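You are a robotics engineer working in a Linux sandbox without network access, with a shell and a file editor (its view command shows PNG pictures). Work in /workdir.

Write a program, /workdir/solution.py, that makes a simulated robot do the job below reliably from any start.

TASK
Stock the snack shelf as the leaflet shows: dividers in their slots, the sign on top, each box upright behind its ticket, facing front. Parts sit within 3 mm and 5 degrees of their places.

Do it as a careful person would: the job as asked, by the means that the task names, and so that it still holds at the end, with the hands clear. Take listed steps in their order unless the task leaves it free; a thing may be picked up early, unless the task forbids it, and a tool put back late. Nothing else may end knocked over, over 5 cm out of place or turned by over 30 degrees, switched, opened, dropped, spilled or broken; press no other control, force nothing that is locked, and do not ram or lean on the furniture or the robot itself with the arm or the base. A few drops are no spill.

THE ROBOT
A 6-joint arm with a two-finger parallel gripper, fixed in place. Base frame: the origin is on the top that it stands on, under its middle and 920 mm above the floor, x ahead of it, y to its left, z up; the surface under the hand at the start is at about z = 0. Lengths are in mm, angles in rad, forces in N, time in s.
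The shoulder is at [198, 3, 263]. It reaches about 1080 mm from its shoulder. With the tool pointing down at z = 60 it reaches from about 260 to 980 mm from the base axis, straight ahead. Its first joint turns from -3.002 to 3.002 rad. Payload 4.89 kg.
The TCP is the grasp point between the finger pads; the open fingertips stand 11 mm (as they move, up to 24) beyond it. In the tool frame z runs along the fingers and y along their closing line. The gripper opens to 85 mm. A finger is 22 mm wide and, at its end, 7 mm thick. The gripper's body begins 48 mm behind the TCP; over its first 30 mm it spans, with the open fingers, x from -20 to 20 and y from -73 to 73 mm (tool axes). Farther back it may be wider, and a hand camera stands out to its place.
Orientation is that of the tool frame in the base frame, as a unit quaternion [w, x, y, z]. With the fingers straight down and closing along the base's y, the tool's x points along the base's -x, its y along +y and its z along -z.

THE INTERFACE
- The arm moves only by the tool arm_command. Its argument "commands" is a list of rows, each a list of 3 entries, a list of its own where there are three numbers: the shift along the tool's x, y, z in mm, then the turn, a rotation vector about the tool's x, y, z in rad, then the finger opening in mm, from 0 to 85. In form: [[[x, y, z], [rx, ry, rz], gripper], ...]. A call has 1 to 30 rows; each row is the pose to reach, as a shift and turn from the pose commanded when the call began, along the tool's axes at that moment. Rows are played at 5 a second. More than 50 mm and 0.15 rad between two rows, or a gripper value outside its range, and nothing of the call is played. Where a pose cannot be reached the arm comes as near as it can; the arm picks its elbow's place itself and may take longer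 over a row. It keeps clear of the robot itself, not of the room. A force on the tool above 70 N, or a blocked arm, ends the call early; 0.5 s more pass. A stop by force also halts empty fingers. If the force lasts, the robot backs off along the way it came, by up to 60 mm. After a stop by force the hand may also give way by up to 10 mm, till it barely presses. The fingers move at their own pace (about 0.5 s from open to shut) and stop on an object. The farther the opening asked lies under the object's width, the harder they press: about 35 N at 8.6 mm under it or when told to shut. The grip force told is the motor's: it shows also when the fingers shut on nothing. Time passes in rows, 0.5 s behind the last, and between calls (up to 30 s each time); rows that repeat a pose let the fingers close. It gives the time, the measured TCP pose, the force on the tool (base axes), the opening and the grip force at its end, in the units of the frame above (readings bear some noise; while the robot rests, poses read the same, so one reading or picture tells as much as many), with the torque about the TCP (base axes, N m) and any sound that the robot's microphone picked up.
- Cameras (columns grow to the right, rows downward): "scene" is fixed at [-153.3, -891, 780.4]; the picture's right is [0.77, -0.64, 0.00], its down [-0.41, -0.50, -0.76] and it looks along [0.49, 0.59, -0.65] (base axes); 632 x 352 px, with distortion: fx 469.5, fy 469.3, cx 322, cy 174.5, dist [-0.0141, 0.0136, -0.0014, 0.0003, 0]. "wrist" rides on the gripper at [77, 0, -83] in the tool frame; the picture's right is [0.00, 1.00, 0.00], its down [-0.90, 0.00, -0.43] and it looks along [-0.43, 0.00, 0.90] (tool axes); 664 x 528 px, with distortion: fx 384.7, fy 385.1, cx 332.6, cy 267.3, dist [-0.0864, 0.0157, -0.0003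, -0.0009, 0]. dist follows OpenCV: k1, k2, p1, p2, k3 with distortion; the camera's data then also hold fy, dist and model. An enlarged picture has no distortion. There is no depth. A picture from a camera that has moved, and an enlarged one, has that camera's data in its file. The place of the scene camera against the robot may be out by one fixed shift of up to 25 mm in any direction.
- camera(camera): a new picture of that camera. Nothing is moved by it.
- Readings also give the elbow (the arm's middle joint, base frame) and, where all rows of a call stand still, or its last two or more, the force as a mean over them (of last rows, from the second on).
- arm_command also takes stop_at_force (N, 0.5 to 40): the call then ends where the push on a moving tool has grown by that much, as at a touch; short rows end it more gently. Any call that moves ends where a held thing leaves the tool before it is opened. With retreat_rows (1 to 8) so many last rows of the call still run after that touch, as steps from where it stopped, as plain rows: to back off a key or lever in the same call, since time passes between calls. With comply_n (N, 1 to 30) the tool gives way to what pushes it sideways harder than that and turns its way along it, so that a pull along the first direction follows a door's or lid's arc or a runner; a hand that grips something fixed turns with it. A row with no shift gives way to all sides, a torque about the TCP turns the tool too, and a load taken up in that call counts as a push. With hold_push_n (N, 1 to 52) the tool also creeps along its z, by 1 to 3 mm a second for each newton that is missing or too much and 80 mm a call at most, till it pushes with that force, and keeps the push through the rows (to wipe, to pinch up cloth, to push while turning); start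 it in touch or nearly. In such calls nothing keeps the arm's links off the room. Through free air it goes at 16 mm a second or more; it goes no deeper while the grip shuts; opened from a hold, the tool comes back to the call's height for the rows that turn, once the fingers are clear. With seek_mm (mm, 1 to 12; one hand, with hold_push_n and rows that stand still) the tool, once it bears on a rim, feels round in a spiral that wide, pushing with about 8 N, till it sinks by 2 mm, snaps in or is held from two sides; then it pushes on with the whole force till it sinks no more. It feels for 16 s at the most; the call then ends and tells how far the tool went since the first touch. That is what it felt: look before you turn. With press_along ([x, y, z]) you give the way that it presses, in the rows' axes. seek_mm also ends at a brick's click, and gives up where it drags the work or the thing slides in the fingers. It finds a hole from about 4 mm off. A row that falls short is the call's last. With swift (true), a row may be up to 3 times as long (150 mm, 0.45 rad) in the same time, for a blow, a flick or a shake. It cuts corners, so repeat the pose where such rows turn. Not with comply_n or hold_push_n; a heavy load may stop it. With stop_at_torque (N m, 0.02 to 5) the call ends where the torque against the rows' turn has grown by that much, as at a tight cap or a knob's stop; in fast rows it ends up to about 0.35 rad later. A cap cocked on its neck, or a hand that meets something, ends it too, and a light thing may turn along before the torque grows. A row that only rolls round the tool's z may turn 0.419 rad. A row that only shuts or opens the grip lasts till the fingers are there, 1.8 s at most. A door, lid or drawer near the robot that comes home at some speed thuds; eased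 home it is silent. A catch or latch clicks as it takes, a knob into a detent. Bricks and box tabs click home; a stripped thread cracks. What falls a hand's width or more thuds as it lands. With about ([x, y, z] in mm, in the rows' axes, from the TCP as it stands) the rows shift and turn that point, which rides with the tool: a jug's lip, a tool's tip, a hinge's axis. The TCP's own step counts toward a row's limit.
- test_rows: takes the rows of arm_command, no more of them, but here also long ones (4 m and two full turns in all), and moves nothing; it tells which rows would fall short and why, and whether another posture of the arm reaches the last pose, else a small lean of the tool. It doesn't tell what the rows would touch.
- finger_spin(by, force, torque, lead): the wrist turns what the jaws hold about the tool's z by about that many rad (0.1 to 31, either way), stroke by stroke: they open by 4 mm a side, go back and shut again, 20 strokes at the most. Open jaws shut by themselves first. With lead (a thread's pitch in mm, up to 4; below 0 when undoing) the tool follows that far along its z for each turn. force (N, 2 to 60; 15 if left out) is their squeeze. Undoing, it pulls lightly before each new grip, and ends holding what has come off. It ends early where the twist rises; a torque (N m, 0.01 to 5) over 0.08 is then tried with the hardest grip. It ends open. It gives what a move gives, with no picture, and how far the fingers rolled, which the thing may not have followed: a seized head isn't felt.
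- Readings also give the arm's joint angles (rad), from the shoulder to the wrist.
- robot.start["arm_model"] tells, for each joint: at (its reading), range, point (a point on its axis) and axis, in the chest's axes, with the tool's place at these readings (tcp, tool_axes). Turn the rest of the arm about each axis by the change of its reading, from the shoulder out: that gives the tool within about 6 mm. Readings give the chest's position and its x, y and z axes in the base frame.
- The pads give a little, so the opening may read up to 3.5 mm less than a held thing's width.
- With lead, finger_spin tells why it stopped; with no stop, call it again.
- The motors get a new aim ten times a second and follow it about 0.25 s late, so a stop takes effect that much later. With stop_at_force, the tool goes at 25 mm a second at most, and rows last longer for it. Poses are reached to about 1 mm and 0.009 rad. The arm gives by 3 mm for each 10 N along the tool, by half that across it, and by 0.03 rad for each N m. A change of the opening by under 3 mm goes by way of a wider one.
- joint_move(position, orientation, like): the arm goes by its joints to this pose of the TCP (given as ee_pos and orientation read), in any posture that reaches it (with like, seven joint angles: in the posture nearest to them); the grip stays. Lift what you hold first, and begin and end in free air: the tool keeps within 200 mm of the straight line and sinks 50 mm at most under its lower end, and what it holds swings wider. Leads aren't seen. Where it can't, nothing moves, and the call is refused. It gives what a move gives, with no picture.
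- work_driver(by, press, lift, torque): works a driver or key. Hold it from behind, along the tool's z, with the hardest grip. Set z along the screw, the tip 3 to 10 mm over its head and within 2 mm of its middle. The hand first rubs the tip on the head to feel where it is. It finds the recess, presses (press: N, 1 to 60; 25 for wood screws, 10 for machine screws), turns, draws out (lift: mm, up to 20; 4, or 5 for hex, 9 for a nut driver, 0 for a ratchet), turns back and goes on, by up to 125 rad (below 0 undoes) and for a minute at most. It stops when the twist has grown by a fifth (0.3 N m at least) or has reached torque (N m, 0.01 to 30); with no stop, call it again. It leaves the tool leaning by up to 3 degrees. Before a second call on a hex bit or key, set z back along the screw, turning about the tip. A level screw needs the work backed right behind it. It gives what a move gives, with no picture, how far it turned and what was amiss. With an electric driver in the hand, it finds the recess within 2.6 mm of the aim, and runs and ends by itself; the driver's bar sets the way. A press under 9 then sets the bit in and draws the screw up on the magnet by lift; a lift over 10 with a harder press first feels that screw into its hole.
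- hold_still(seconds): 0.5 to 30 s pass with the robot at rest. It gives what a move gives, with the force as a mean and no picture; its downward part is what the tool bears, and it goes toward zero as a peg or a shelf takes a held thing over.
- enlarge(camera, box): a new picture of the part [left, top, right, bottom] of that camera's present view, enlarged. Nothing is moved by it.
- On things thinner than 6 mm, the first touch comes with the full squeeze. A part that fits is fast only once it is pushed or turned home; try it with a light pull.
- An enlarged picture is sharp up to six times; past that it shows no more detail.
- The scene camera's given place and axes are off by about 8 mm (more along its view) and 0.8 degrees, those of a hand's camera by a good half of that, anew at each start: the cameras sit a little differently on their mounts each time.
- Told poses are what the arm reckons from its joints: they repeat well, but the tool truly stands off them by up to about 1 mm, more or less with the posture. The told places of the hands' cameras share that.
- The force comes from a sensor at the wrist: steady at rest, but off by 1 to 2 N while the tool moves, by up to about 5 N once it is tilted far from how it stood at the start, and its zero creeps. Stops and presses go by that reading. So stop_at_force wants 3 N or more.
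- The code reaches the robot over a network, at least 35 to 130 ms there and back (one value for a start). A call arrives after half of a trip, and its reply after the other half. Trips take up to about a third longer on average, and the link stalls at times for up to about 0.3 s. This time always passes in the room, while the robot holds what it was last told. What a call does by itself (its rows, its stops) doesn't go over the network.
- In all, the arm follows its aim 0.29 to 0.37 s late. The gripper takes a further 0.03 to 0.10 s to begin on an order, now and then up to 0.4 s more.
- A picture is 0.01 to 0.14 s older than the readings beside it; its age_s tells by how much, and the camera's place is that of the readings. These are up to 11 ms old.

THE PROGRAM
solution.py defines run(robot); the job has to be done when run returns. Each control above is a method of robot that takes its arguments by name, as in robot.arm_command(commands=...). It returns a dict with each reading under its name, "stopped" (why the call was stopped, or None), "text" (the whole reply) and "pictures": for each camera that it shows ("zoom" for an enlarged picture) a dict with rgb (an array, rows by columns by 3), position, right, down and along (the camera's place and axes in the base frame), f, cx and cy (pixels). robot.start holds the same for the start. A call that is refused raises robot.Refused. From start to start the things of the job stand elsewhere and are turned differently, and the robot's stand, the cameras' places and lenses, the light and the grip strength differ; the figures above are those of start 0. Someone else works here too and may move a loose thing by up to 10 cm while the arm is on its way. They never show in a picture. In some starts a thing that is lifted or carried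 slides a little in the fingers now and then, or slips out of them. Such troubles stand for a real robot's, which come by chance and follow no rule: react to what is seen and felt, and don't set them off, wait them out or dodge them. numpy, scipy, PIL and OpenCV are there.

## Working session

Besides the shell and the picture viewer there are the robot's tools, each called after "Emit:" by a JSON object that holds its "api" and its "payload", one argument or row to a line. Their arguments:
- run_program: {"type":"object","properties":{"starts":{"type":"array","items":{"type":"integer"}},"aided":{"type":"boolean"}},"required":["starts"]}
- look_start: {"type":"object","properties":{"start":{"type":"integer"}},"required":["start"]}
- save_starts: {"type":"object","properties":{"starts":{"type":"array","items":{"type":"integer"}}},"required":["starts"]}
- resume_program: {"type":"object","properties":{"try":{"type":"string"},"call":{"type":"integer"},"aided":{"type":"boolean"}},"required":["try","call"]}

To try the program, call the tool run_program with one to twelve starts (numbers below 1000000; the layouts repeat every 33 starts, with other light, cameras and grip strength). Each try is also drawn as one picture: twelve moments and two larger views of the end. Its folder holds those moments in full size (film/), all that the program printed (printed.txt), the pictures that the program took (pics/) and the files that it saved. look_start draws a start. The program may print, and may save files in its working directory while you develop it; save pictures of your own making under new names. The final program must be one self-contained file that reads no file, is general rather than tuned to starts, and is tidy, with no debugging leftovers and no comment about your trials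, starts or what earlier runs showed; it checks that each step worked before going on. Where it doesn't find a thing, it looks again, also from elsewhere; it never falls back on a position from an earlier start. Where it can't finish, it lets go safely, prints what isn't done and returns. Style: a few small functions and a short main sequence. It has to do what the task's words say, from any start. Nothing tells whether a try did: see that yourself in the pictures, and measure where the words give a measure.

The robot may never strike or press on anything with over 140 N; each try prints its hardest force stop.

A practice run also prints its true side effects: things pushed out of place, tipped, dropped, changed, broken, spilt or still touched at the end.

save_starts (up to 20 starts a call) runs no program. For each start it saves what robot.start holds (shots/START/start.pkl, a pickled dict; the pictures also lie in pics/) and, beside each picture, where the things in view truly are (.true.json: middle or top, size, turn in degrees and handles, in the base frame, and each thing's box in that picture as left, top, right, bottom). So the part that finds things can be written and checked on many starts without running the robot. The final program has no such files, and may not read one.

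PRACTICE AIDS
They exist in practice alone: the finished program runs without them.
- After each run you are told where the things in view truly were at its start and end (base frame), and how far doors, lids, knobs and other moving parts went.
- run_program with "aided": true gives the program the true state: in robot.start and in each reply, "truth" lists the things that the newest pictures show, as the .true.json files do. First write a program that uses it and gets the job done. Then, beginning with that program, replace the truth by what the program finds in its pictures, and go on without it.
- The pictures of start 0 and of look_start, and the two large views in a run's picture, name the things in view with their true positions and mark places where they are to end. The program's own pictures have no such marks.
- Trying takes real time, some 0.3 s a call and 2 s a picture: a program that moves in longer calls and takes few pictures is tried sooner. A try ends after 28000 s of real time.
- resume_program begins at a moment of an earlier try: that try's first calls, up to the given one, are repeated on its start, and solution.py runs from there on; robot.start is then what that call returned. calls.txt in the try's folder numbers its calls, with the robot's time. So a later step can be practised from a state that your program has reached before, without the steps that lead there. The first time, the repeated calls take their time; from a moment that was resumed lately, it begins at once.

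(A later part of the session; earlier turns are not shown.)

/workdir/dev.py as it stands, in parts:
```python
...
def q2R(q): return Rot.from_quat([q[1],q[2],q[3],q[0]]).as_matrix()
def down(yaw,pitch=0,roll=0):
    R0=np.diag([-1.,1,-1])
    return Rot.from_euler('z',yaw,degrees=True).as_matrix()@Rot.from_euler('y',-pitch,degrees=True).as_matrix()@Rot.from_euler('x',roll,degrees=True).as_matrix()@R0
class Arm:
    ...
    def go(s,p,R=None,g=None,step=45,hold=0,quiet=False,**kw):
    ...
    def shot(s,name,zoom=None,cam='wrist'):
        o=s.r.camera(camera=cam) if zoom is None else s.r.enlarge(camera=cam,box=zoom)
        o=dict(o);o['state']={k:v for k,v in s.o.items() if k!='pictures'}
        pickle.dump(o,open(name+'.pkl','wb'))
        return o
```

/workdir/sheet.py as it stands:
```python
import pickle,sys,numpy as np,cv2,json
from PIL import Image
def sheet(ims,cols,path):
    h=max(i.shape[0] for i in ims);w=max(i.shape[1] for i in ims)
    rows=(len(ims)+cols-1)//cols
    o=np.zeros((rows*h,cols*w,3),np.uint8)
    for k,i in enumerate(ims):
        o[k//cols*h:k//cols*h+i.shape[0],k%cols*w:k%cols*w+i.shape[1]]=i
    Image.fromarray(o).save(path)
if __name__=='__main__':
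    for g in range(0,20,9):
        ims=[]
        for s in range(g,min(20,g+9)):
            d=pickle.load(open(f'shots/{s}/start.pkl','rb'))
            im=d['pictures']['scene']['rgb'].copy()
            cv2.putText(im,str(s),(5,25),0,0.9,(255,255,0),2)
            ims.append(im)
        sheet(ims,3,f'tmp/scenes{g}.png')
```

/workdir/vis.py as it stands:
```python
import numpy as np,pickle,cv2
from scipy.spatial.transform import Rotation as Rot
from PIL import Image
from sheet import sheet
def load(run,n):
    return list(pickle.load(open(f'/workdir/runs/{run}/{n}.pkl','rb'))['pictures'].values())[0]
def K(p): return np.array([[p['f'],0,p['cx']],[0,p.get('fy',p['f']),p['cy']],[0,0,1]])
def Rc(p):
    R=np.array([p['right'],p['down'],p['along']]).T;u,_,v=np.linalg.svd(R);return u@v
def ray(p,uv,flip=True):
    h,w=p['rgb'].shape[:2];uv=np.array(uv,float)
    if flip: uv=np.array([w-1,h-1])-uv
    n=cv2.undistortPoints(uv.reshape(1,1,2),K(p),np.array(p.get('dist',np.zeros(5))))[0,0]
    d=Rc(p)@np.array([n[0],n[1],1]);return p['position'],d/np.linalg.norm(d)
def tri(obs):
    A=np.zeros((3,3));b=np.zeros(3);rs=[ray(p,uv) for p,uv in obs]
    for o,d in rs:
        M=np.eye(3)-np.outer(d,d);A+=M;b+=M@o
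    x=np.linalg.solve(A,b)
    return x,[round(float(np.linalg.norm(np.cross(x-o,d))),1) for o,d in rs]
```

```bash
cd /workdir; cat > geo.py <<'E'
from vis import *
from scipy.ndimage import map_coordinates,gaussian_filter
from scipy.optimize import least_squares
def prism(x0,x1,prof):
    prof=np.array(prof,float);n=len(prof)
    A=np.c_[np.full(n,x0),prof];B=np.c_[np.full(n,x1),prof]
    E=[(A[i],B[i]) for i in range(n)]+[(A[i],A[i-1]) for i in range(n)]+[(B[i],B[i-1]) for i in range(n)]
    c=prof.mean(0);pl=[[-1,0,0,x0],[1,0,0,-x1]]
    for i in range(n):
        d=prof[i]-prof[i-1];m=np.array([d[1],-d[0]]);m/=np.linalg.norm(m)
        if m@(prof[i]-c)<0:m=-m
        pl.append([0,*m,-m@prof[i]])
    while len(pl)<7: pl.append(pl[0])
    return np.array(E),np.array(pl,float)
def block(x0,x1,y0,y1,z0,z1): return prism(x0,x1,[(y0,z0),(y1,z0),(y1,z1),(y0,z1)])
def hidden(P,cam,planes):
    a=np.einsum('nk,mpk->nmp',P,planes[...,:3])+planes[...,3]+0.15
    b=(planes[...,:3]@cam+planes[...,3]+0.15)[None]
    with np.errstate(all='ignore'): t=a/(a-b)
    lo=np.where((a>0)&(b<0),t,0).max(2);hi=np.where((a<0)&(b>0),t,1).min(2)
    return ((lo<hi)&~((a>0)&(b>0)).any(2)).any(1)
def proj(p,X,he=np.zeros(6)):
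    Y=(X-p['position'])@Rc(p);Y=(Y-he[:3])@Rot.from_rotvec(he[3:]).as_matrix()
    x=Y[:,:2]/np.maximum(Y[:,2:],1);r=(x**2).sum(1,keepdims=True)
    if 'dist' in p:
        k1,k2,p1,p2,_=p['dist'];xy=x[:,0]*x[:,1]
        x=x*(1+k1*r+k2*r*r)+np.c_[2*p1*xy+p2*(r[:,0]+2*x[:,0]**2),p1*(r[:,0]+2*x[:,1]**2)+2*p2*xy]
    return x*[p['f'],p.get('fy',p['f'])]+[p['cx'],p['cy']]
def shelf(g):
    L=g['L'];S=[]
    wall=[(g['wf'],0),(g['wb'],0),(g['wb'],112),(g['knee'],112),(g['wf'],g['wz'])]
    S+=[prism(-g['Lo'],-L,wall),prism(L,g['Lo'],wall)]
    for k,sl in (('l',[-138.5,-51.5,23.5,120.5]),('u',[-104.5,-29.5,51.5,114.5])):
        y0,y1,y2,y3,zf,z0,z1=[g[k+n] for n in ('y0','y1','y2','y3','zf','z0','z1')]
        S+=[block(-L,L,y0,y1,0,z0),block(-L,L,y2,y3,0,z1)]
        sl=[s+g[k+'s%d'%i] for i,s in enumerate(sl)]
        xs=[-L]+[v for s in sl for v in (s-g['sw']/2,s+g['sw']/2)]+[L]
        for i in range(5): S.append(block(xs[2*i],xs[2*i+1],y1,y2,0,zf))
    for s in (-1,1):
        x=s*g['kx'];y=g['ky'];a,b,c,d=g['ka']/2,g['kb']/2,g['kc']/2,g['kd']/2
        S+=[block(x-a,x+a,y-b,y-d,0,g['kz']),block(x-a,x+a,y+d,y+b,0,g['kz']),block(x-a,x-c,y-b,y+b,0,g['kz']),block(x+c,x+a,y-b,y+b,0,g['kz'])]
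    return np.concatenate([s[0] for s in S]),np.array([s[1] for s in S])
G0=dict(L=199,Lo=203,wf=-76.5,wb=76.5,knee=-2,wz=46,ly0=-76.5,ly1=-73.5,ly2=-38,ly3=-35,lzf=18,lz0=28,lz1=26,uy0=-1.5,uy1=1.5,uy2=37.5,uy3=40.5,uzf=76,uz0=88,uz1=86,sw=5,kx=70,ky=71,ka=19,kb=11,kc=13,kd=5,kz=112,**{k+'s%d'%i:0 for k in 'lu' for i in range(4)})
E
cat > fitshelf.py <<'E'
from geo import *
import glob,json,sys
names=[f.split('/')[-1][:-4] for f in sorted(glob.glob('runs/006_start4/v*.pkl'))]
V={n:load('006_start4',n) for n in names}
for n in ['s1','s2','s4','s0']: V[n]=load('005_start4',n)
Gy={n:gaussian_filter(np.log(p['rgb'].astype(float).mean(2)+8),0.8) for n,p in V.items()}
keys=list(G0);x=np.r_[np.zeros(6),342,27,-93,[G0[k] for k in keys]].astype(float)
def world(x,P): return P@Rot.from_euler('z',x[8],degrees=True).as_matrix().T+[x[6],x[7],0]
def edges(x): return shelf(dict(zip(keys,x[9:])))
def he(x): return np.r_[x[:3],x[3:6]/300]
def match(x,rng):
    E,pl=edges(x);ln=np.linalg.norm(E[:,1]-E[:,0],axis=1)
    ei=np.concatenate([np.full(int(max(2,min(l/4,40))),i) for i,l in enumerate(ln)]);t=np.concatenate([(np.arange(n)+.5)/n*.8+.1 for n in np.bincount(ei)])
    P=E[ei,0]+(E[ei,1]-E[ei,0])*t[:,None];D=(E[ei,1]-E[ei,0])/ln[ei,None];M={}
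    for n,p in V.items():
        cam=Rot.from_euler('z',-x[8],degrees=True).apply(p['position']+Rc(p)@x[:3]-[x[6],x[7],0])
        u=proj(p,world(x,P),he(x));d=proj(p,world(x,P+D),he(x))-u
        ok=(u>8).all(1)&(u<[655,515]).all(1)&(P[:,2]>5)
        if 'dist' in p: ok&=u[:,1]<330
        ok[ok]=~hidden(P[ok],cam,pl)
        u,d=u[ok],d[ok];nn=np.c_[-d[:,1],d[:,0]]/np.linalg.norm(d,axis=1)[:,None]
        r=rng*p['f']/300;s=np.arange(-r-1,r+1.01,.25);Q=u[:,None]+s[None,:,None]*nn[:,None]
        I=map_coordinates(Gy[n],[Q[...,1],Q[...,0]],order=3,mode='nearest');g=np.abs(I[:,4:]-I[:,:-4]);s=s[2:-2]
        j=g.argmax(1);good=(j>0)&(j<len(s)-1)&(g.max(1)>0.04)
        M[n]=(ei[ok][good],t[ok][good],(u+s[j][:,None]*nn)[good],nn[good],np.minimum(g.max(1)[good]/0.2,1))
    return M
def res(x,M):
    E,_=edges(x);o=[]
    for n,(ei,t,q,nn,w) in M.items():
        P=E[ei,0]+(E[ei,1]-E[ei,0])*t[:,None];o.append(w*((proj(V[n],world(x,P),he(x))-q)*nn).sum(1)*300/V[n]['f'])
    return np.concatenate(o)
x0=x.copy()
for it,(rng,nf) in enumerate([(5,9),(4,9),(3,9),(3,9),(2,9),(2,99),(2,99),(1.5,99),(1.5,99),(1,99),(1,99)]):
    M=match(x,rng);nf=min(nf,len(x))
    r=least_squares(lambda y:np.r_[res(np.r_[y,x[nf:]],M),(y-x0[:nf])*0.1,(y[11]+y[12])*10 if nf>9 else 0],x[:nf],loss='cauchy',f_scale=rng/4,max_nfev=8);x[:nf]=r.x
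    print(it,np.round(x[:9],2),np.median(np.abs(r.fun)),len(r.fun))
print({k:round(float(v),2) for k,v in zip(keys,x[9:])});np.save('tmp/x.npy',x)
ims=[]
for n in ['v1z','v7z','v9z','s1','s4','v3z']:
    p=V[n];im=p['rgb'].copy();E,_=edges(x);ei,t=M[n][:2];u=proj(p,world(x,E[ei,0]+(E[ei,1]-E[ei,0])*t[:,None]),he(x))
    for a in u: cv2.circle(im,(int(round(a[0])),int(round(a[1]))),1,(255,0,0),-1)
    ims.append(im[::-1,::-1])
sheet(ims,3,'tmp/a.png')
E
time python3 fitshelf.py
```

```text
0 [ 1.350e+00 -1.970e+00 -1.720e+00 -2.500e+00  1.100e-01 -1.480e+00
  3.419e+02  2.754e+01 -9.294e+01] 1.3353609372899888 20204
1 [  2.28  -1.92  -1.76  -2.53  -0.58  -1.23 341.87  27.62 -92.99] 1.192018536528543 20224
2 [  2.7   -1.8   -1.67  -2.38  -0.94  -1.23 341.98  27.61 -93.  ] 0.8349166593822919 19082
3 [  2.78  -1.92  -1.67  -2.49  -1.01  -1.2  342.01  27.61 -93.  ] 0.8531809133414613 19067
4 [  2.8   -1.06  -1.51  -1.59  -1.07  -1.04 342.03  27.58 -93.02] 0.6236381924861792 17639
5 [  0.96   0.43  -1.58  -0.63   0.47  -1.25 342.41  27.4  -92.95] 0.277474240543692 17558
6 [  0.55   1.26  -1.85   0.     0.83  -1.35 342.89  27.35 -92.92] 0.21397513812704647 19116
7 [ 5.2000e-01  1.3600e+00 -1.8000e+00  1.1000e-01  8.5000e-01 -1.3400e+00
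  3.4086e+02  2.7450e+01 -9.2920e+01] 0.19403475269625753 20869
8 [ 5.300e-01  1.360e+00 -1.790e+00  1.000e-01  8.400e-01 -1.350e+00
  3.424e+02  2.736e+01 -9.292e+01] 0.20206485593673487 22204
9 [ 5.0000e-01  1.3400e+00 -1.8100e+00  7.0000e-02  8.6000e-01 -1.3300e+00
  3.4362e+02  2.7310e+01 -9.2920e+01] 0.18680793994257264 22264
10 [ 5.1000e-01  1.3400e+00 -1.8200e+00  6.0000e-02  8.5000e-01 -1.3400e+00
  3.4229e+02  2.7380e+01 -9.2920e+01] 0.18265991596177072 22230
{'L': 198.1, 'Lo': 203.01, 'wf': -76.15, 'wb': 76.12, 'knee': -1.39, 'wz': 49.62, 'ly0': -76.38, 'ly1': -72.52, 'ly2': -37.08, 'ly3': -33.69, 'lzf': 21.81, 'lz0': 33.97, 'lz1': 26.79, 'uy0': -1.69, 'uy1': 2.22, 'uy2': 38.5, 'uy3': 42.17, 'uzf': 77.74, 'uz0': 89.79, 'uz1': 89.92, 'sw': 4.1, 'kx': 69.92, 'ky': 69.39, 'ka': 19.63, 'kb': 10.36, 'kc': 19.64, 'kd': 10.36, 'kz': 112.18, 'ls0': 0.47, 'ls1': 0.14, 'ls2': -0.25, 'ls3': -0.66, 'us0': 0.54, 'us1': 0.23, 'us2': -0.15, 'us3': -0.53}
real	0m24.392s
user	0m33.070s
sys	0m0.421s
```

View /workdir/tmp/a.png

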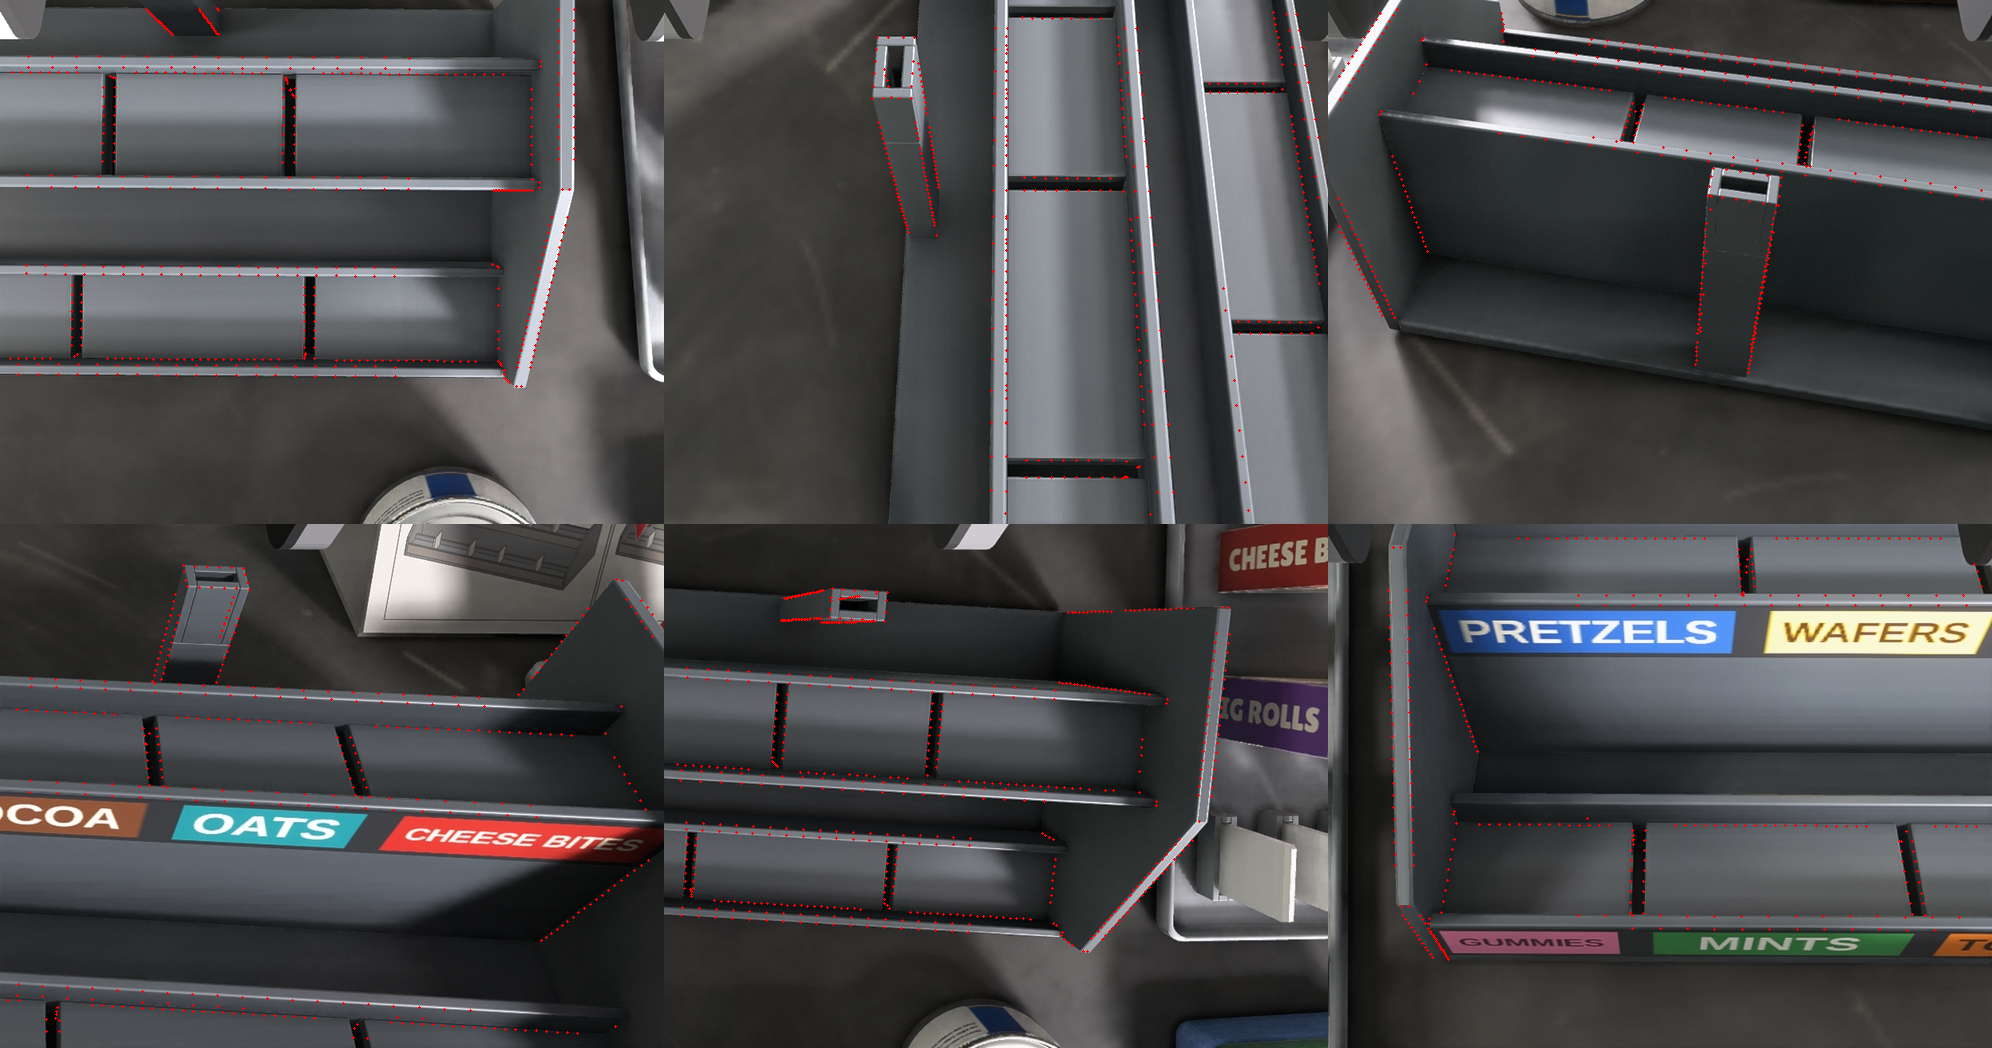

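```bash
cd /workdir; cat > kin.py <<'E'
import numpy as np,pickle
from scipy.spatial.transform import Rotation as Rot
from dev import down
M=pickle.load(open('/workdir/shots/4/start.pkl','rb'))['arm_model']
def fk(q,M=M,all_=False):
    R=np.eye(3);t=np.zeros(3);P=[];A=[]
    for i in range(7):
        p=np.array(M['point'][i]);a=np.array(M['axis'][i])
        P.append(R@p+t+[0,0,263]);A.append(R@a)
        Ri=Rot.from_rotvec(a*(q[i]-M['at'][i])).as_matrix()
        t=R@(p-Ri@p)+t;R=R@Ri
    return R@np.array(M['tcp'])+t+[0,0,263],R@np.array(M['tool_axes']).T,np.array(P),np.array(A)
def ik(p,R,flip=False):
    w=np.array(p,float)-242.1*R[:,2]-[60,0,263]
    r=np.hypot(w[0],w[1])
    if r<134.5: return None
    j1=np.arctan2(w[1],w[0])-np.arcsin(134/r)
    f=np.array([np.cos(j1),np.sin(j1),0]);n=np.array([-f[1],f[0],0])
    a=np.cross(R[:,2],n);a/=np.linalg.norm(a)
    if flip:a=-a
    w1=w-100*a;x,z=w1@f,w1[2];D=np.hypot(x,z)
    c=(D*D-425**2-392**2)/(2*425*392)
    if abs(c)>1:return None
    j4=np.arccos(c);j2=np.arctan2(x,z)-np.arccos((425**2+D*D-392**2)/(850*D))
    j5=j2+j4+np.arctan2(a[2],a@f)
    j5=(j5+1.3)%(2*np.pi)-1.3
    return np.array([j1,j2,j4,j5])
if __name__=='__main__':
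    print(M)
    for q in ([-0.405,0.044,0,2.073,1.887,1.703,2.627],[-0.175,-0.737,0,2.648,2.023,1.433,-0.901]):
        p,R,_,_=fk(q);print(p,ik(p,R),q)
    for x in (264,285,310):
      for y in (-170,-80,0,80,170):
        print(x,y,[ (t,None if (s:=ik([x-8,y,100],Rot.from_euler('y',-6,degrees=True).as_matrix()@down(90,t))) is None else np.round(s[1:3],2).tolist()) for t in (-40,-20,0,20,40)],np.round(ik([x-8,y,100],Rot.from_euler('y',-6,degrees=True).as_matrix()@down(90),True),2))
E
python3 kin.py
```

```text
{'at': [-0.12147, -0.1028, 0.0, 2.07171, 1.96856, 1.5708, -0.1206], 'range': [[-2.96706, 2.96706], [-1.65806, 1.95477], [0.0, 0.0], [0.03491, 2.86234], [-1.15192, 4.76475], [-2.96706, 2.96706], [-3.05433, 3.05433]], 'point': [[60.0, 0.0, 0.0], [76.7, 137.0, 0.0], [76.7, 137.0, 0.0], [17.6, 12.2, 422.8], [376.3, -31.6, 270.8], [391.6, 94.5, 270.8], [490.9, 82.4, 170.8]], 'axis': [[0.0, 0.0, 1.0], [0.1212, 0.9926, 0.0], [0.0, 0.0, 0.0], [0.1212, 0.9926, 0.0], [-0.1212, -0.9926, 0.0], [-0.9926, 0.1212, 0.0003], [-0.0003, 0.0001, -1.0]], 'slides': [False, False, False, False, False, False, False], 'tcp': [490.8, 82.4, 28.8], 'tool_axes': [[-1.0, 0.001, 0.0003], [0.001, 1.0, 0.0001], [-0.0003, 0.0001, -1.0]]}
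[464.61867784 -62.30703243 227.61753266] [-0.40487687  0.04412866  2.07250691  1.8866619 ] [-0.405, 0.044, 0, 2.073, 1.887, 1.703, 2.627]
[295.96154272 128.07809392 219.95974805] [-0.17535192 -0.73765942  2.64766733  2.02200067] [-0.175, -0.737, 0, 2.648, 2.023, 1.433, -0.901]
264 -170 [(-40, [1.55, 3.04]), (-20, [0.17, 3.04]), (0, [-0.24, 2.84]), (20, [-0.08, 2.64]), (40, [0.15, 2.44])] [-1.37  0.23  2.37 -0.53]
264 -80 [(-40, [1.15, 3.06]), (-20, [0.29, 3.13]), (0, [-0.65, 2.96]), (20, [-0.35, 2.81]), (40, [-0.02, 2.65])] [-1.23  0.1   2.53 -0.48]
264 0 [(-40, [0.24, 2.92]), (-20, [-0.15, 3.03]), (0, [-0.93, 2.99]), (20, [-0.71, 2.91]), (40, [-0.23, 2.8])] [-0.9   0.03  2.6  -0.45]
264 80 [(-40, [0.11, 2.72]), (-20, [-0.12, 2.88]), (0, [-0.58, 2.97]), (20, [-0.96, 2.95]), (40, [-0.5, 2.91])] [-0.35  0.07  2.53 -0.44]
264 170 [(-40, [0.2, 2.49]), (-20, [0.01, 2.68]), (0, [-0.17, 2.85]), (20, [-0.49, 2.98]), (40, [-0.64, 2.98])] [ 0.19  0.2   2.36 -0.48]
285 -170 [(-40, [1.06, 2.98]), (-20, [0.15, 2.97]), (0, [-0.16, 2.81]), (20, [-0.04, 2.61]), (40, [0.17, 2.42])] [-1.28  0.26  2.32 -0.54]
285 -80 [(-40, [0.74, 2.99]), (-20, [0.07, 3.03]), (0, [-0.43, 2.93]), (20, [-0.27, 2.78]), (40, [0.01, 2.61])] [-1.1   0.14  2.47 -0.48]
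285 0 [(-40, [0.25, 2.87]), (-20, [-0.07, 2.97]), (0, [-0.57, 2.96]), (20, [-0.51, 2.88]), (40, [-0.15, 2.76])] [-0.77  0.09  2.52 -0.46]
285 80 [(-40, [0.15, 2.69]), (-20, [-0.06, 2.84]), (0, [-0.38, 2.94]), (20, [-0.63, 2.93]), (40, [-0.34, 2.88])] [-0.31  0.12  2.47 -0.45]
285 170 [(-40, [0.22, 2.47]), (-20, [0.05, 2.65]), (0, [-0.11, 2.82]), (20, [-0.29, 2.94]), (40, [-0.35, 2.96])] [ 0.18  0.24  2.31 -0.49]
310 -170 [(-40, [0.78, 2.91]), (-20, [0.16, 2.9]), (0, [-0.09, 2.76]), (20, [0.0, 2.58]), (40, [0.2, 2.38])] [-1.17  0.29  2.26 -0.55]
310 -80 [(-40, [0.56, 2.91]), (-20, [0.08, 2.95]), (0, [-0.26, 2.87]), (20, [-0.18, 2.74]), (40, [0.06, 2.57])] [-0.97  0.19  2.39 -0.49]
310 0 [(-40, [0.27, 2.81]), (-20, [-0.0, 2.9]), (0, [-0.33, 2.91]), (20, [-0.34, 2.84]), (40, [-0.08, 2.72])] [-0.67  0.15  2.44 -0.47]
310 80 [(-40, [0.19, 2.65]), (-20, [0.0, 2.78]), (0, [-0.22, 2.88]), (20, [-0.38, 2.89]), (40, [-0.19, 2.83])] [-0.27  0.18  2.39 -0.47]
310 170 [(-40, [0.25, 2.43]), (-20, [0.09, 2.61]), (0, [-0.05, 2.76]), (20, [-0.15, 2.88]), (40, [-0.14, 2.91])] [ 0.16  0.27  2.26 -0.51]
```

```bash
cd /workdir; cat > solution.py <<'E'
import sys,re; sys.path.append('/workdir')
from dev import *
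def limit(a,y,z,R):
    xs=np.arange(404,228,-6)
    rv=Rot.from_matrix(a.R.T@R).as_rotvec()
    rows=[[list(a.R.T@(np.array([x,y,z])-a.p)),list(rv),40] for x in xs]
    t=a.r.test_rows(commands=rows)['text']
    m=re.search(r'\(row (\d+): ([^;]*)',t)
    return 'all' if not m else f"{xs[int(m[1])-1]}{'B' if 'body' in m[2] else 'J' if 'joint' in m[2] else m[2]}"
def scan(a):
    lean=Rot.from_euler('y',-6,degrees=True).as_matrix()
    for name,R,zs in [('y0',down(0),(70,200)),('y0p-20',down(0,-20),(70,200)),('y90lean',lean@down(90),(100,190,240)),('y-90lean',lean@down(-90),(100,190,240))]:
        for z in zs:
            print(name,z,[limit(a,y,z,R) for y in (-160,-80,0,80,160)])
def run(robot):
    a=Arm(robot)
    a.go([420,0,240],down(0),85)
    scan(a)
    q=a.o['joint angles'];print(q)
    for s in (1,-1):
      try:
        like=[q[0],0,0,2,-1.0,-1.57,q[6]+s*np.pi]
        o=robot.joint_move(position=[420,0,240],orientation=[0,0,1,0],like=like);print(o['text']);break
      except robot.Refused as e: print('ref',e)
    a.p=np.array(o['ee_pos']);a.R=q2R(o['orientation'])
    scan(a)
E
```

```text
(no output)
```

Emit:
{"api": "run_program", "payload": {
  "starts": [4]
}}

```text
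start 4: the program ran to its end; ended at 12 s after 103 calls; force stops 0; side effects: none; picture: runs/007_start4/film.png
truly, at the start (base frame, mm): stepped snack shelf middle [342.0, 27.0, 56.0], turned -93.0 degrees; gummy box middle [234.0, 445.0, 34.0], turned -78.0 degrees; shelf divider middle [247.0, 372.0, 30.0], turned -80.0 degrees; mint box middle [326.0, 334.0, 39.0], turned -79.0 degrees; shelf divider middle [252.0, 342.0, 30.0], turned -80.0 degrees; toffee box middle [397.0, 346.0, 37.0], turned -78.0 degrees; shelf divider middle [290.0, -345.0, 30.0], turned -89.0 degrees; fig roll box middle [361.0, -293.0, 41.0], turned -92.0 degrees; shelf divider middle [290.0, -315.0, 30.0], turned -89.0 degrees; almond box middle [364.0, -407.0, 38.0], turned -88.0 degrees; pretzel box middle [378.0, 458.0, 54.0], turned -81.0 degrees; shelf divider middle [257.0, 313.0, 30.0], turned -80.0 degrees; wafer box middle [307.0, 446.0, 52.0], turned -83.0 degrees; shelf divider middle [262.0, 283.0, 30.0], turned -80.0 degrees; cocoa box middle [436.0, -405.0, 56.0], turned -87.0 degrees; shelf divider middle [289.0, -285.0, 30.0], turned -89.0 degrees
truly, at the end (base frame, mm): stepped snack shelf middle [342.0, 27.0, 56.0], turned -93.0 degrees; gummy box middle [234.0, 445.0, 34.0], turned -78.0 degrees; shelf divider middle [247.0, 372.0, 30.0], turned -80.0 degrees; mint box middle [326.0, 334.0, 39.0], turned -79.0 degrees; shelf divider middle [252.0, 342.0, 30.0], turned -80.0 degrees; toffee box middle [397.0, 346.0, 37.0], turned -78.0 degrees; shelf divider middle [290.0, -345.0, 30.0], turned -89.0 degrees; fig roll box middle [361.0, -293.0, 41.0], turned -92.0 degrees; shelf divider middle [290.0, -315.0, 30.0], turned -89.0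 degrees; almond box middle [364.0, -407.0, 38.0], turned -88.0 degrees; pretzel box middle [378.0, 458.0, 54.0], turned -81.0 degrees; shelf divider middle [257.0, 313.0, 30.0], turned -80.0 degrees; wafer box middle [307.0, 446.0, 52.0], turned -83.0 degrees; shelf divider middle [262.0, 283.0, 30.0], turned -80.0 degrees; cocoa box middle [436.0, -405.0, 56.0], turned -87.0 degrees; shelf divider middle [289.0, -285.0, 30.0], turned -89.0 degrees
1.3 [420.   0. 240.] err [ 0.1  0.5 -0.4] [-0.004 -0.002  0.002] F [-0.4, -0.8, -0.2] w 85.2 0.0
y0 70 ['278B', '314B', '326B', '314B', '278B']
y0 200 ['all', '248B', '248B', '254B', 'all']
y0p-20 70 ['all', '230B', '242B', 'all', 'all']
y0p-20 200 ['all', 'all', 'all', 'all', 'all']
y90lean 100 ['290B', '332B', '344B', '332B', '296B']
y90lean 190 ['all', '254B', '266B', '260B', 'all']
y90lean 240 ['all', '236B', '266B', '260B', 'all']
y-90lean 100 ['290B', '332B', '344B', '332B', '296B']
y-90lean 190 ['236B', '266B', '266B', '260B', 'all']
y-90lean 240 ['all', '248B', '266B', '260B', 'all']
[-0.382, -0.257, 0.0, 2.34, 2.084, 1.567, -0.382]
clock: 9.3
ee_pos: [419.7, -0.3, 239.9]
orientation: [0.0, -0.002, 1.0, 0.001]
contact_force: [0.4, -0.3, -0.4]
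ft_torque: [0.06, 0.07, -0.02]
width: 85.2
grasp_force: 0.1
joint angles: [-0.384, 0.223, 0.0, 1.869, -1.049, -1.569, 2.754]
elbow: [150.1, -29.1, 677.0]
chest position: [-0.3, -0.0, 263.2]
chest axes: [[1.0, 0.0, 0.0], [0.0, 1.0, 0.0], [0.0, 0.0, 1.0]]
y0 70 ['all', 'all', '242B', 'all', '404J']
y0 200 ['all', '242B', '242B', '254B', '404J']
y0p-20 70 ['all', 'all', 'all', 'all', '404J']
y0p-20 200 ['404J', '404J', '404J', '404J', '404J']
y90lean 100 ['all', '248B', '260B', '236B', 'all']
y90lean 190 ['all', '248B', '260B', '254B', 'all']
y90lean 240 ['all', '236B', '260B', '254B', 'all']
y-90lean 100 ['404J', '404J', '404J', '404J', '404J']
y-90lean 190 ['404J', '404J', '404J', '404J', '404J']
y-90lean 240 ['404J', '404J', '404J', '404J', '404J']
```

View /workdir/runs/007_start4/film.png

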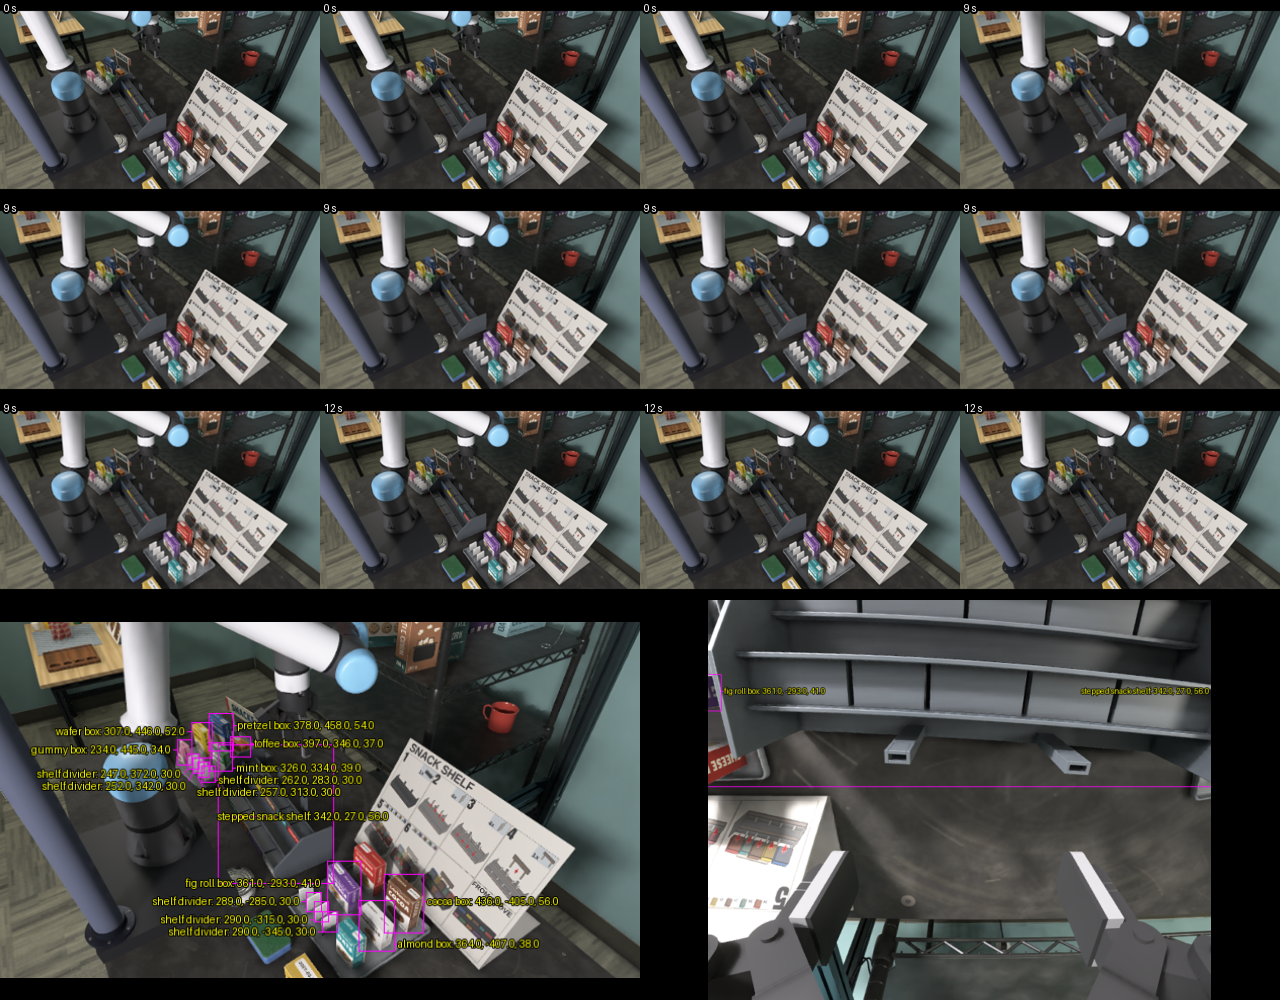

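```bash
cd /workdir; cat > solution.py <<'E'
import sys,re; sys.path.append('/workdir')
from dev import *
def Rz(a): return Rot.from_euler('z',a,degrees=True).as_matrix()
def Rx(a): return Rot.from_euler('x',a,degrees=True).as_matrix()
C=np.array([342.2,27.4,0]);Rs=Rz(-92.92)
Z=np.array([0,0,1.])
def move(a,name,src,syaw,dst,Rd,h,depth,tyaw,pitch,wopen,wshut,carry,hover,lean_up=None):
    # src: bottom centre
    Ro=Rz(syaw);G=down(tyaw,pitch);gp=np.array([0,0,h-depth])-24*G[:,2]
    p=src+Ro@gp;R=Ro@G
    a.go([p[0],p[1],max(a.p[2],carry)],R,wopen)
    a.go(p+Z*(depth+40),R,wopen);a.shot(name+'_pre')
    a.go(p,R,step=20);a.shot(name+'_at')
    a.go(p,R,wshut,hold=3);a.shot(name+'_grip')
    a.go(p+Z*25,R,step=10);a.go([p[0],p[1],carry],R);a.o=a.r.hold_still(seconds=1);print(a.o['text'].split('\n')[3:8]);a.shot(name+'_up')
    q=dst+Rd@gp;R=Rd@G;up=Rd[:,2]
    a.go([q[0],q[1],carry],R)
    a.go(q+up*hover,R,hold=2);a.shot(name+'_hov');a.shot(name+'_hovz',[222,220,442,396])
    a.go(q-up*12,R,step=4,stop_at_force=6);print('bottom z',(a.p-Rd@gp)[2]);a.shot(name+'_in')
    a.go(a.p,R,wopen,hold=2);a.go(a.p+up*(depth+15),R,step=15);a.shot(name+'_rel')
    a.go([a.p[0],a.p[1],carry],R);print([t for t in a.shot(name+'_done')['truth']][:16])
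def run(robot):
    a=Arm(robot)
    a.go([400,200,260],down(0),16)
    move(a,'d1',np.array([262,283,4.]),-80,C+Rs@[-103.9,20.3,62],Rs,52,16,90,-20,16,0,210,22)
    move(a,'d2',np.array([257,313,4.]),-80,C+Rs@[-137.9,-54.8,6],Rs,52,16,90,-20,16,0,210,22)
    t=[t for t in a.r.camera(camera='scene')['truth'] if 'sign' in t['name']];print(t)
    a.go([400,380,250],down(0),16);t=[t for t in a.shot('sg')['truth'] if 'sign' in t['name']];print(t)
    s=np.array([357,-350,0])
    move(a,'b1',np.array([307,446,4.]),-83,C+Rs@[-66.6,20.3,79.5],Rs@Rx(6),96,18,0,0,46,24,280,20)
    move(a,'b2',np.array([378,458,4.]),-81,C+Rs@[-152.2,20.3,79.5],Rs@Rx(6),100,18,0,0,46,0,280,20)
E
```

```text
(no output)
```

Emit:
{"api": "run_program", "payload": {
  "starts": [4],
  "aided": true
}}

```text
start 4: the program ran to its end; ended at 88 s after 142 calls; force stops 0; side effects: none; picture: runs/008_start4/film.png
truly, at the start (base frame, mm): stepped snack shelf middle [342.0, 27.0, 56.0], turned -93.0 degrees; gummy box middle [234.0, 445.0, 34.0], turned -78.0 degrees; shelf divider middle [247.0, 372.0, 30.0], turned -80.0 degrees; mint box middle [326.0, 334.0, 39.0], turned -79.0 degrees; shelf divider middle [252.0, 342.0, 30.0], turned -80.0 degrees; toffee box middle [397.0, 346.0, 37.0], turned -78.0 degrees; shelf divider middle [290.0, -345.0, 30.0], turned -89.0 degrees; fig roll box middle [361.0, -293.0, 41.0], turned -92.0 degrees; shelf divider middle [290.0, -315.0, 30.0], turned -89.0 degrees; almond box middle [364.0, -407.0, 38.0], turned -88.0 degrees; pretzel box middle [378.0, 458.0, 54.0], turned -81.0 degrees; shelf divider middle [257.0, 313.0, 30.0], turned -80.0 degrees; wafer box middle [307.0, 446.0, 52.0], turned -83.0 degrees;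 shelf divider middle [262.0, 283.0, 30.0], turned -80.0 degrees; cocoa box middle [436.0, -405.0, 56.0], turned -87.0 degrees; shelf divider middle [289.0, -285.0, 30.0], turned -89.0 degrees
truly, at the end (base frame, mm): stepped snack shelf middle [342.0, 27.0, 56.0], turned -93.0 degrees; gummy box middle [234.0, 445.0, 34.0], turned -78.0 degrees; shelf divider middle [247.0, 372.0, 30.0], turned -80.0 degrees; mint box middle [326.0, 334.0, 39.0], turned -79.0 degrees; shelf divider middle [252.0, 342.0, 30.0], turned -80.0 degrees; toffee box middle [397.0, 346.0, 37.0], turned -78.0 degrees; shelf divider middle [290.0, -345.0, 30.0], turned -89.0 degrees; fig roll box middle [361.0, -293.0, 41.0], turned -92.0 degrees; shelf divider middle [290.0, -315.0, 30.0], turned -89.0 degrees; almond box middle [364.0, -407.0, 38.0], turned -88.0 degrees; pretzel box middle [371.0, 178.0, 128.0], turned -93.0 degrees; shelf divider middle [295.0, 167.0, 34.0], turned -93.0 degrees; wafer box middle [365.0, 93.0, 126.0], turned -93.0 degrees; shelf divider middle [368.0, 130.0, 90.0], turned -93.0 degrees; cocoa box middle [436.0, -405.0, 56.0], turned -87.0 degrees; shelf divider middle [289.0, -285.0, 30.0], turned -89.0 degrees
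 178.9 184. ] err [0. 0. 0.] [-0.    -0.003 -0.   ] F [0.1, -0.8, 1.2] w 46.1 0.1
87.0 [355.8 179.1 216.8] err [-1.2 -0.4 -0.3] [-0.001 -0.002 -0.   ] F [-0.7, -0.7, -0.7] w 46.1 0.1
88.2 [355.8 179.1 280. ] err [-1.5  0.  -0.2] [-0.001 -0.002 -0.   ] F [0.0, -0.7, -0.7] w 46.1 0.1
[{'name': 'stepped snack shelf', 'centre': [342.0, 27.0, 56.0], 'size': [406.0, 153.0, 112.0], 'yaw': -93.0, 'tilt': 0, 'foot_top_z': [0.0, 112.0]}, {'name': 'gummy box', 'centre': [234.0, 445.0, 34.0], 'size': [54.0, 30.0, 60.0], 'yaw': -78.0, 'tilt': 0, 'foot_top_z': [4.0, 64.0]}, {'name': 'shelf divider', 'centre': [247.0, 372.0, 30.0], 'size': [4.0, 34.0, 52.0], 'yaw': -80.0, 'tilt': 0, 'foot_top_z': [4.0, 56.0]}, {'name': 'mint box', 'centre': [326.0, 334.0, 39.0], 'size': [78.0, 30.0, 70.0], 'yaw': -79.0, 'tilt': 0, 'foot_top_z': [4.0, 74.0]}, {'name': 'shelf divider', 'centre': [252.0, 342.0, 30.0], 'size': [4.0, 34.0, 52.0], 'yaw': -80.0, 'tilt': 0, 'foot_top_z': [4.0, 56.0]}, {'name': 'toffee box', 'centre': [397.0, 346.0, 37.0], 'size': [66.0, 30.0, 66.0], 'yaw': -78.0, 'tilt': 0, 'foot_top_z': [4.0, 70.0]}, {'name': 'shelf divider', 'centre': [290.0, -345.0, 30.0], 'size': [4.0, 34.0, 52.0], 'yaw': -89.0, 'tilt': 0, 'foot_top_z': [4.0, 56.0]}, {'name': 'fig roll box', 'centre': [361.0, -293.0, 41.0], 'size': [88.0, 30.0, 74.0], 'yaw': -92.0, 'tilt': 0, 'foot_top_z': [4.0, 78.0]}, {'name': 'shelf divider', 'centre': [290.0, -315.0, 30.0], 'size': [4.0, 34.0, 52.0], 'yaw': -89.0, 'tilt': 0, 'foot_top_z': [4.0, 56.0]}, {'name': 'almond box', 'centre': [364.0, -407.0, 38.0], 'size': [72.0, 30.0, 68.0], 'yaw': -88.0, 'tilt': 0, 'foot_top_z': [4.0, 72.0]}, {'name': 'pretzel box', 'centre': [371.0, 178.0, 128.0], 'size': [88.0, 30.0, 100.0], 'yaw': -93.0, 'tilt': 0, 'foot_top_z': [78.0, 178.0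]}, {'name': 'shelf divider', 'centre': [295.0, 167.0, 34.0], 'size': [4.0, 34.0, 52.0], 'yaw': -93.0, 'tilt': 0, 'foot_top_z': [8.0, 60.0]}, {'name': 'wafer box', 'centre': [365.0, 93.0, 126.0], 'size': [66.0, 30.0, 96.0], 'yaw': -93.0, 'tilt': 0, 'foot_top_z': [78.0, 174.0]}, {'name': 'shelf divider', 'centre': [368.0, 130.0, 90.0], 'size': [4.0, 34.0, 52.0], 'yaw': -93.0, 'tilt': 0, 'foot_top_z': [64.0, 116.0]}, {'name': 'cocoa box', 'centre': [436.0, -405.0, 56.0], 'size': [72.0, 30.0, 104.0], 'yaw': -87.0, 'tilt': 0, 'foot_top_z': [4.0, 108.0]}, {'name': 'shelf divider', 'centre': [289.0, -285.0, 30.0], 'size': [4.0, 34.0, 52.0], 'yaw': -89.0, 'tilt': 0, 'foot_top_z': [4.0, 56.0]}]
```

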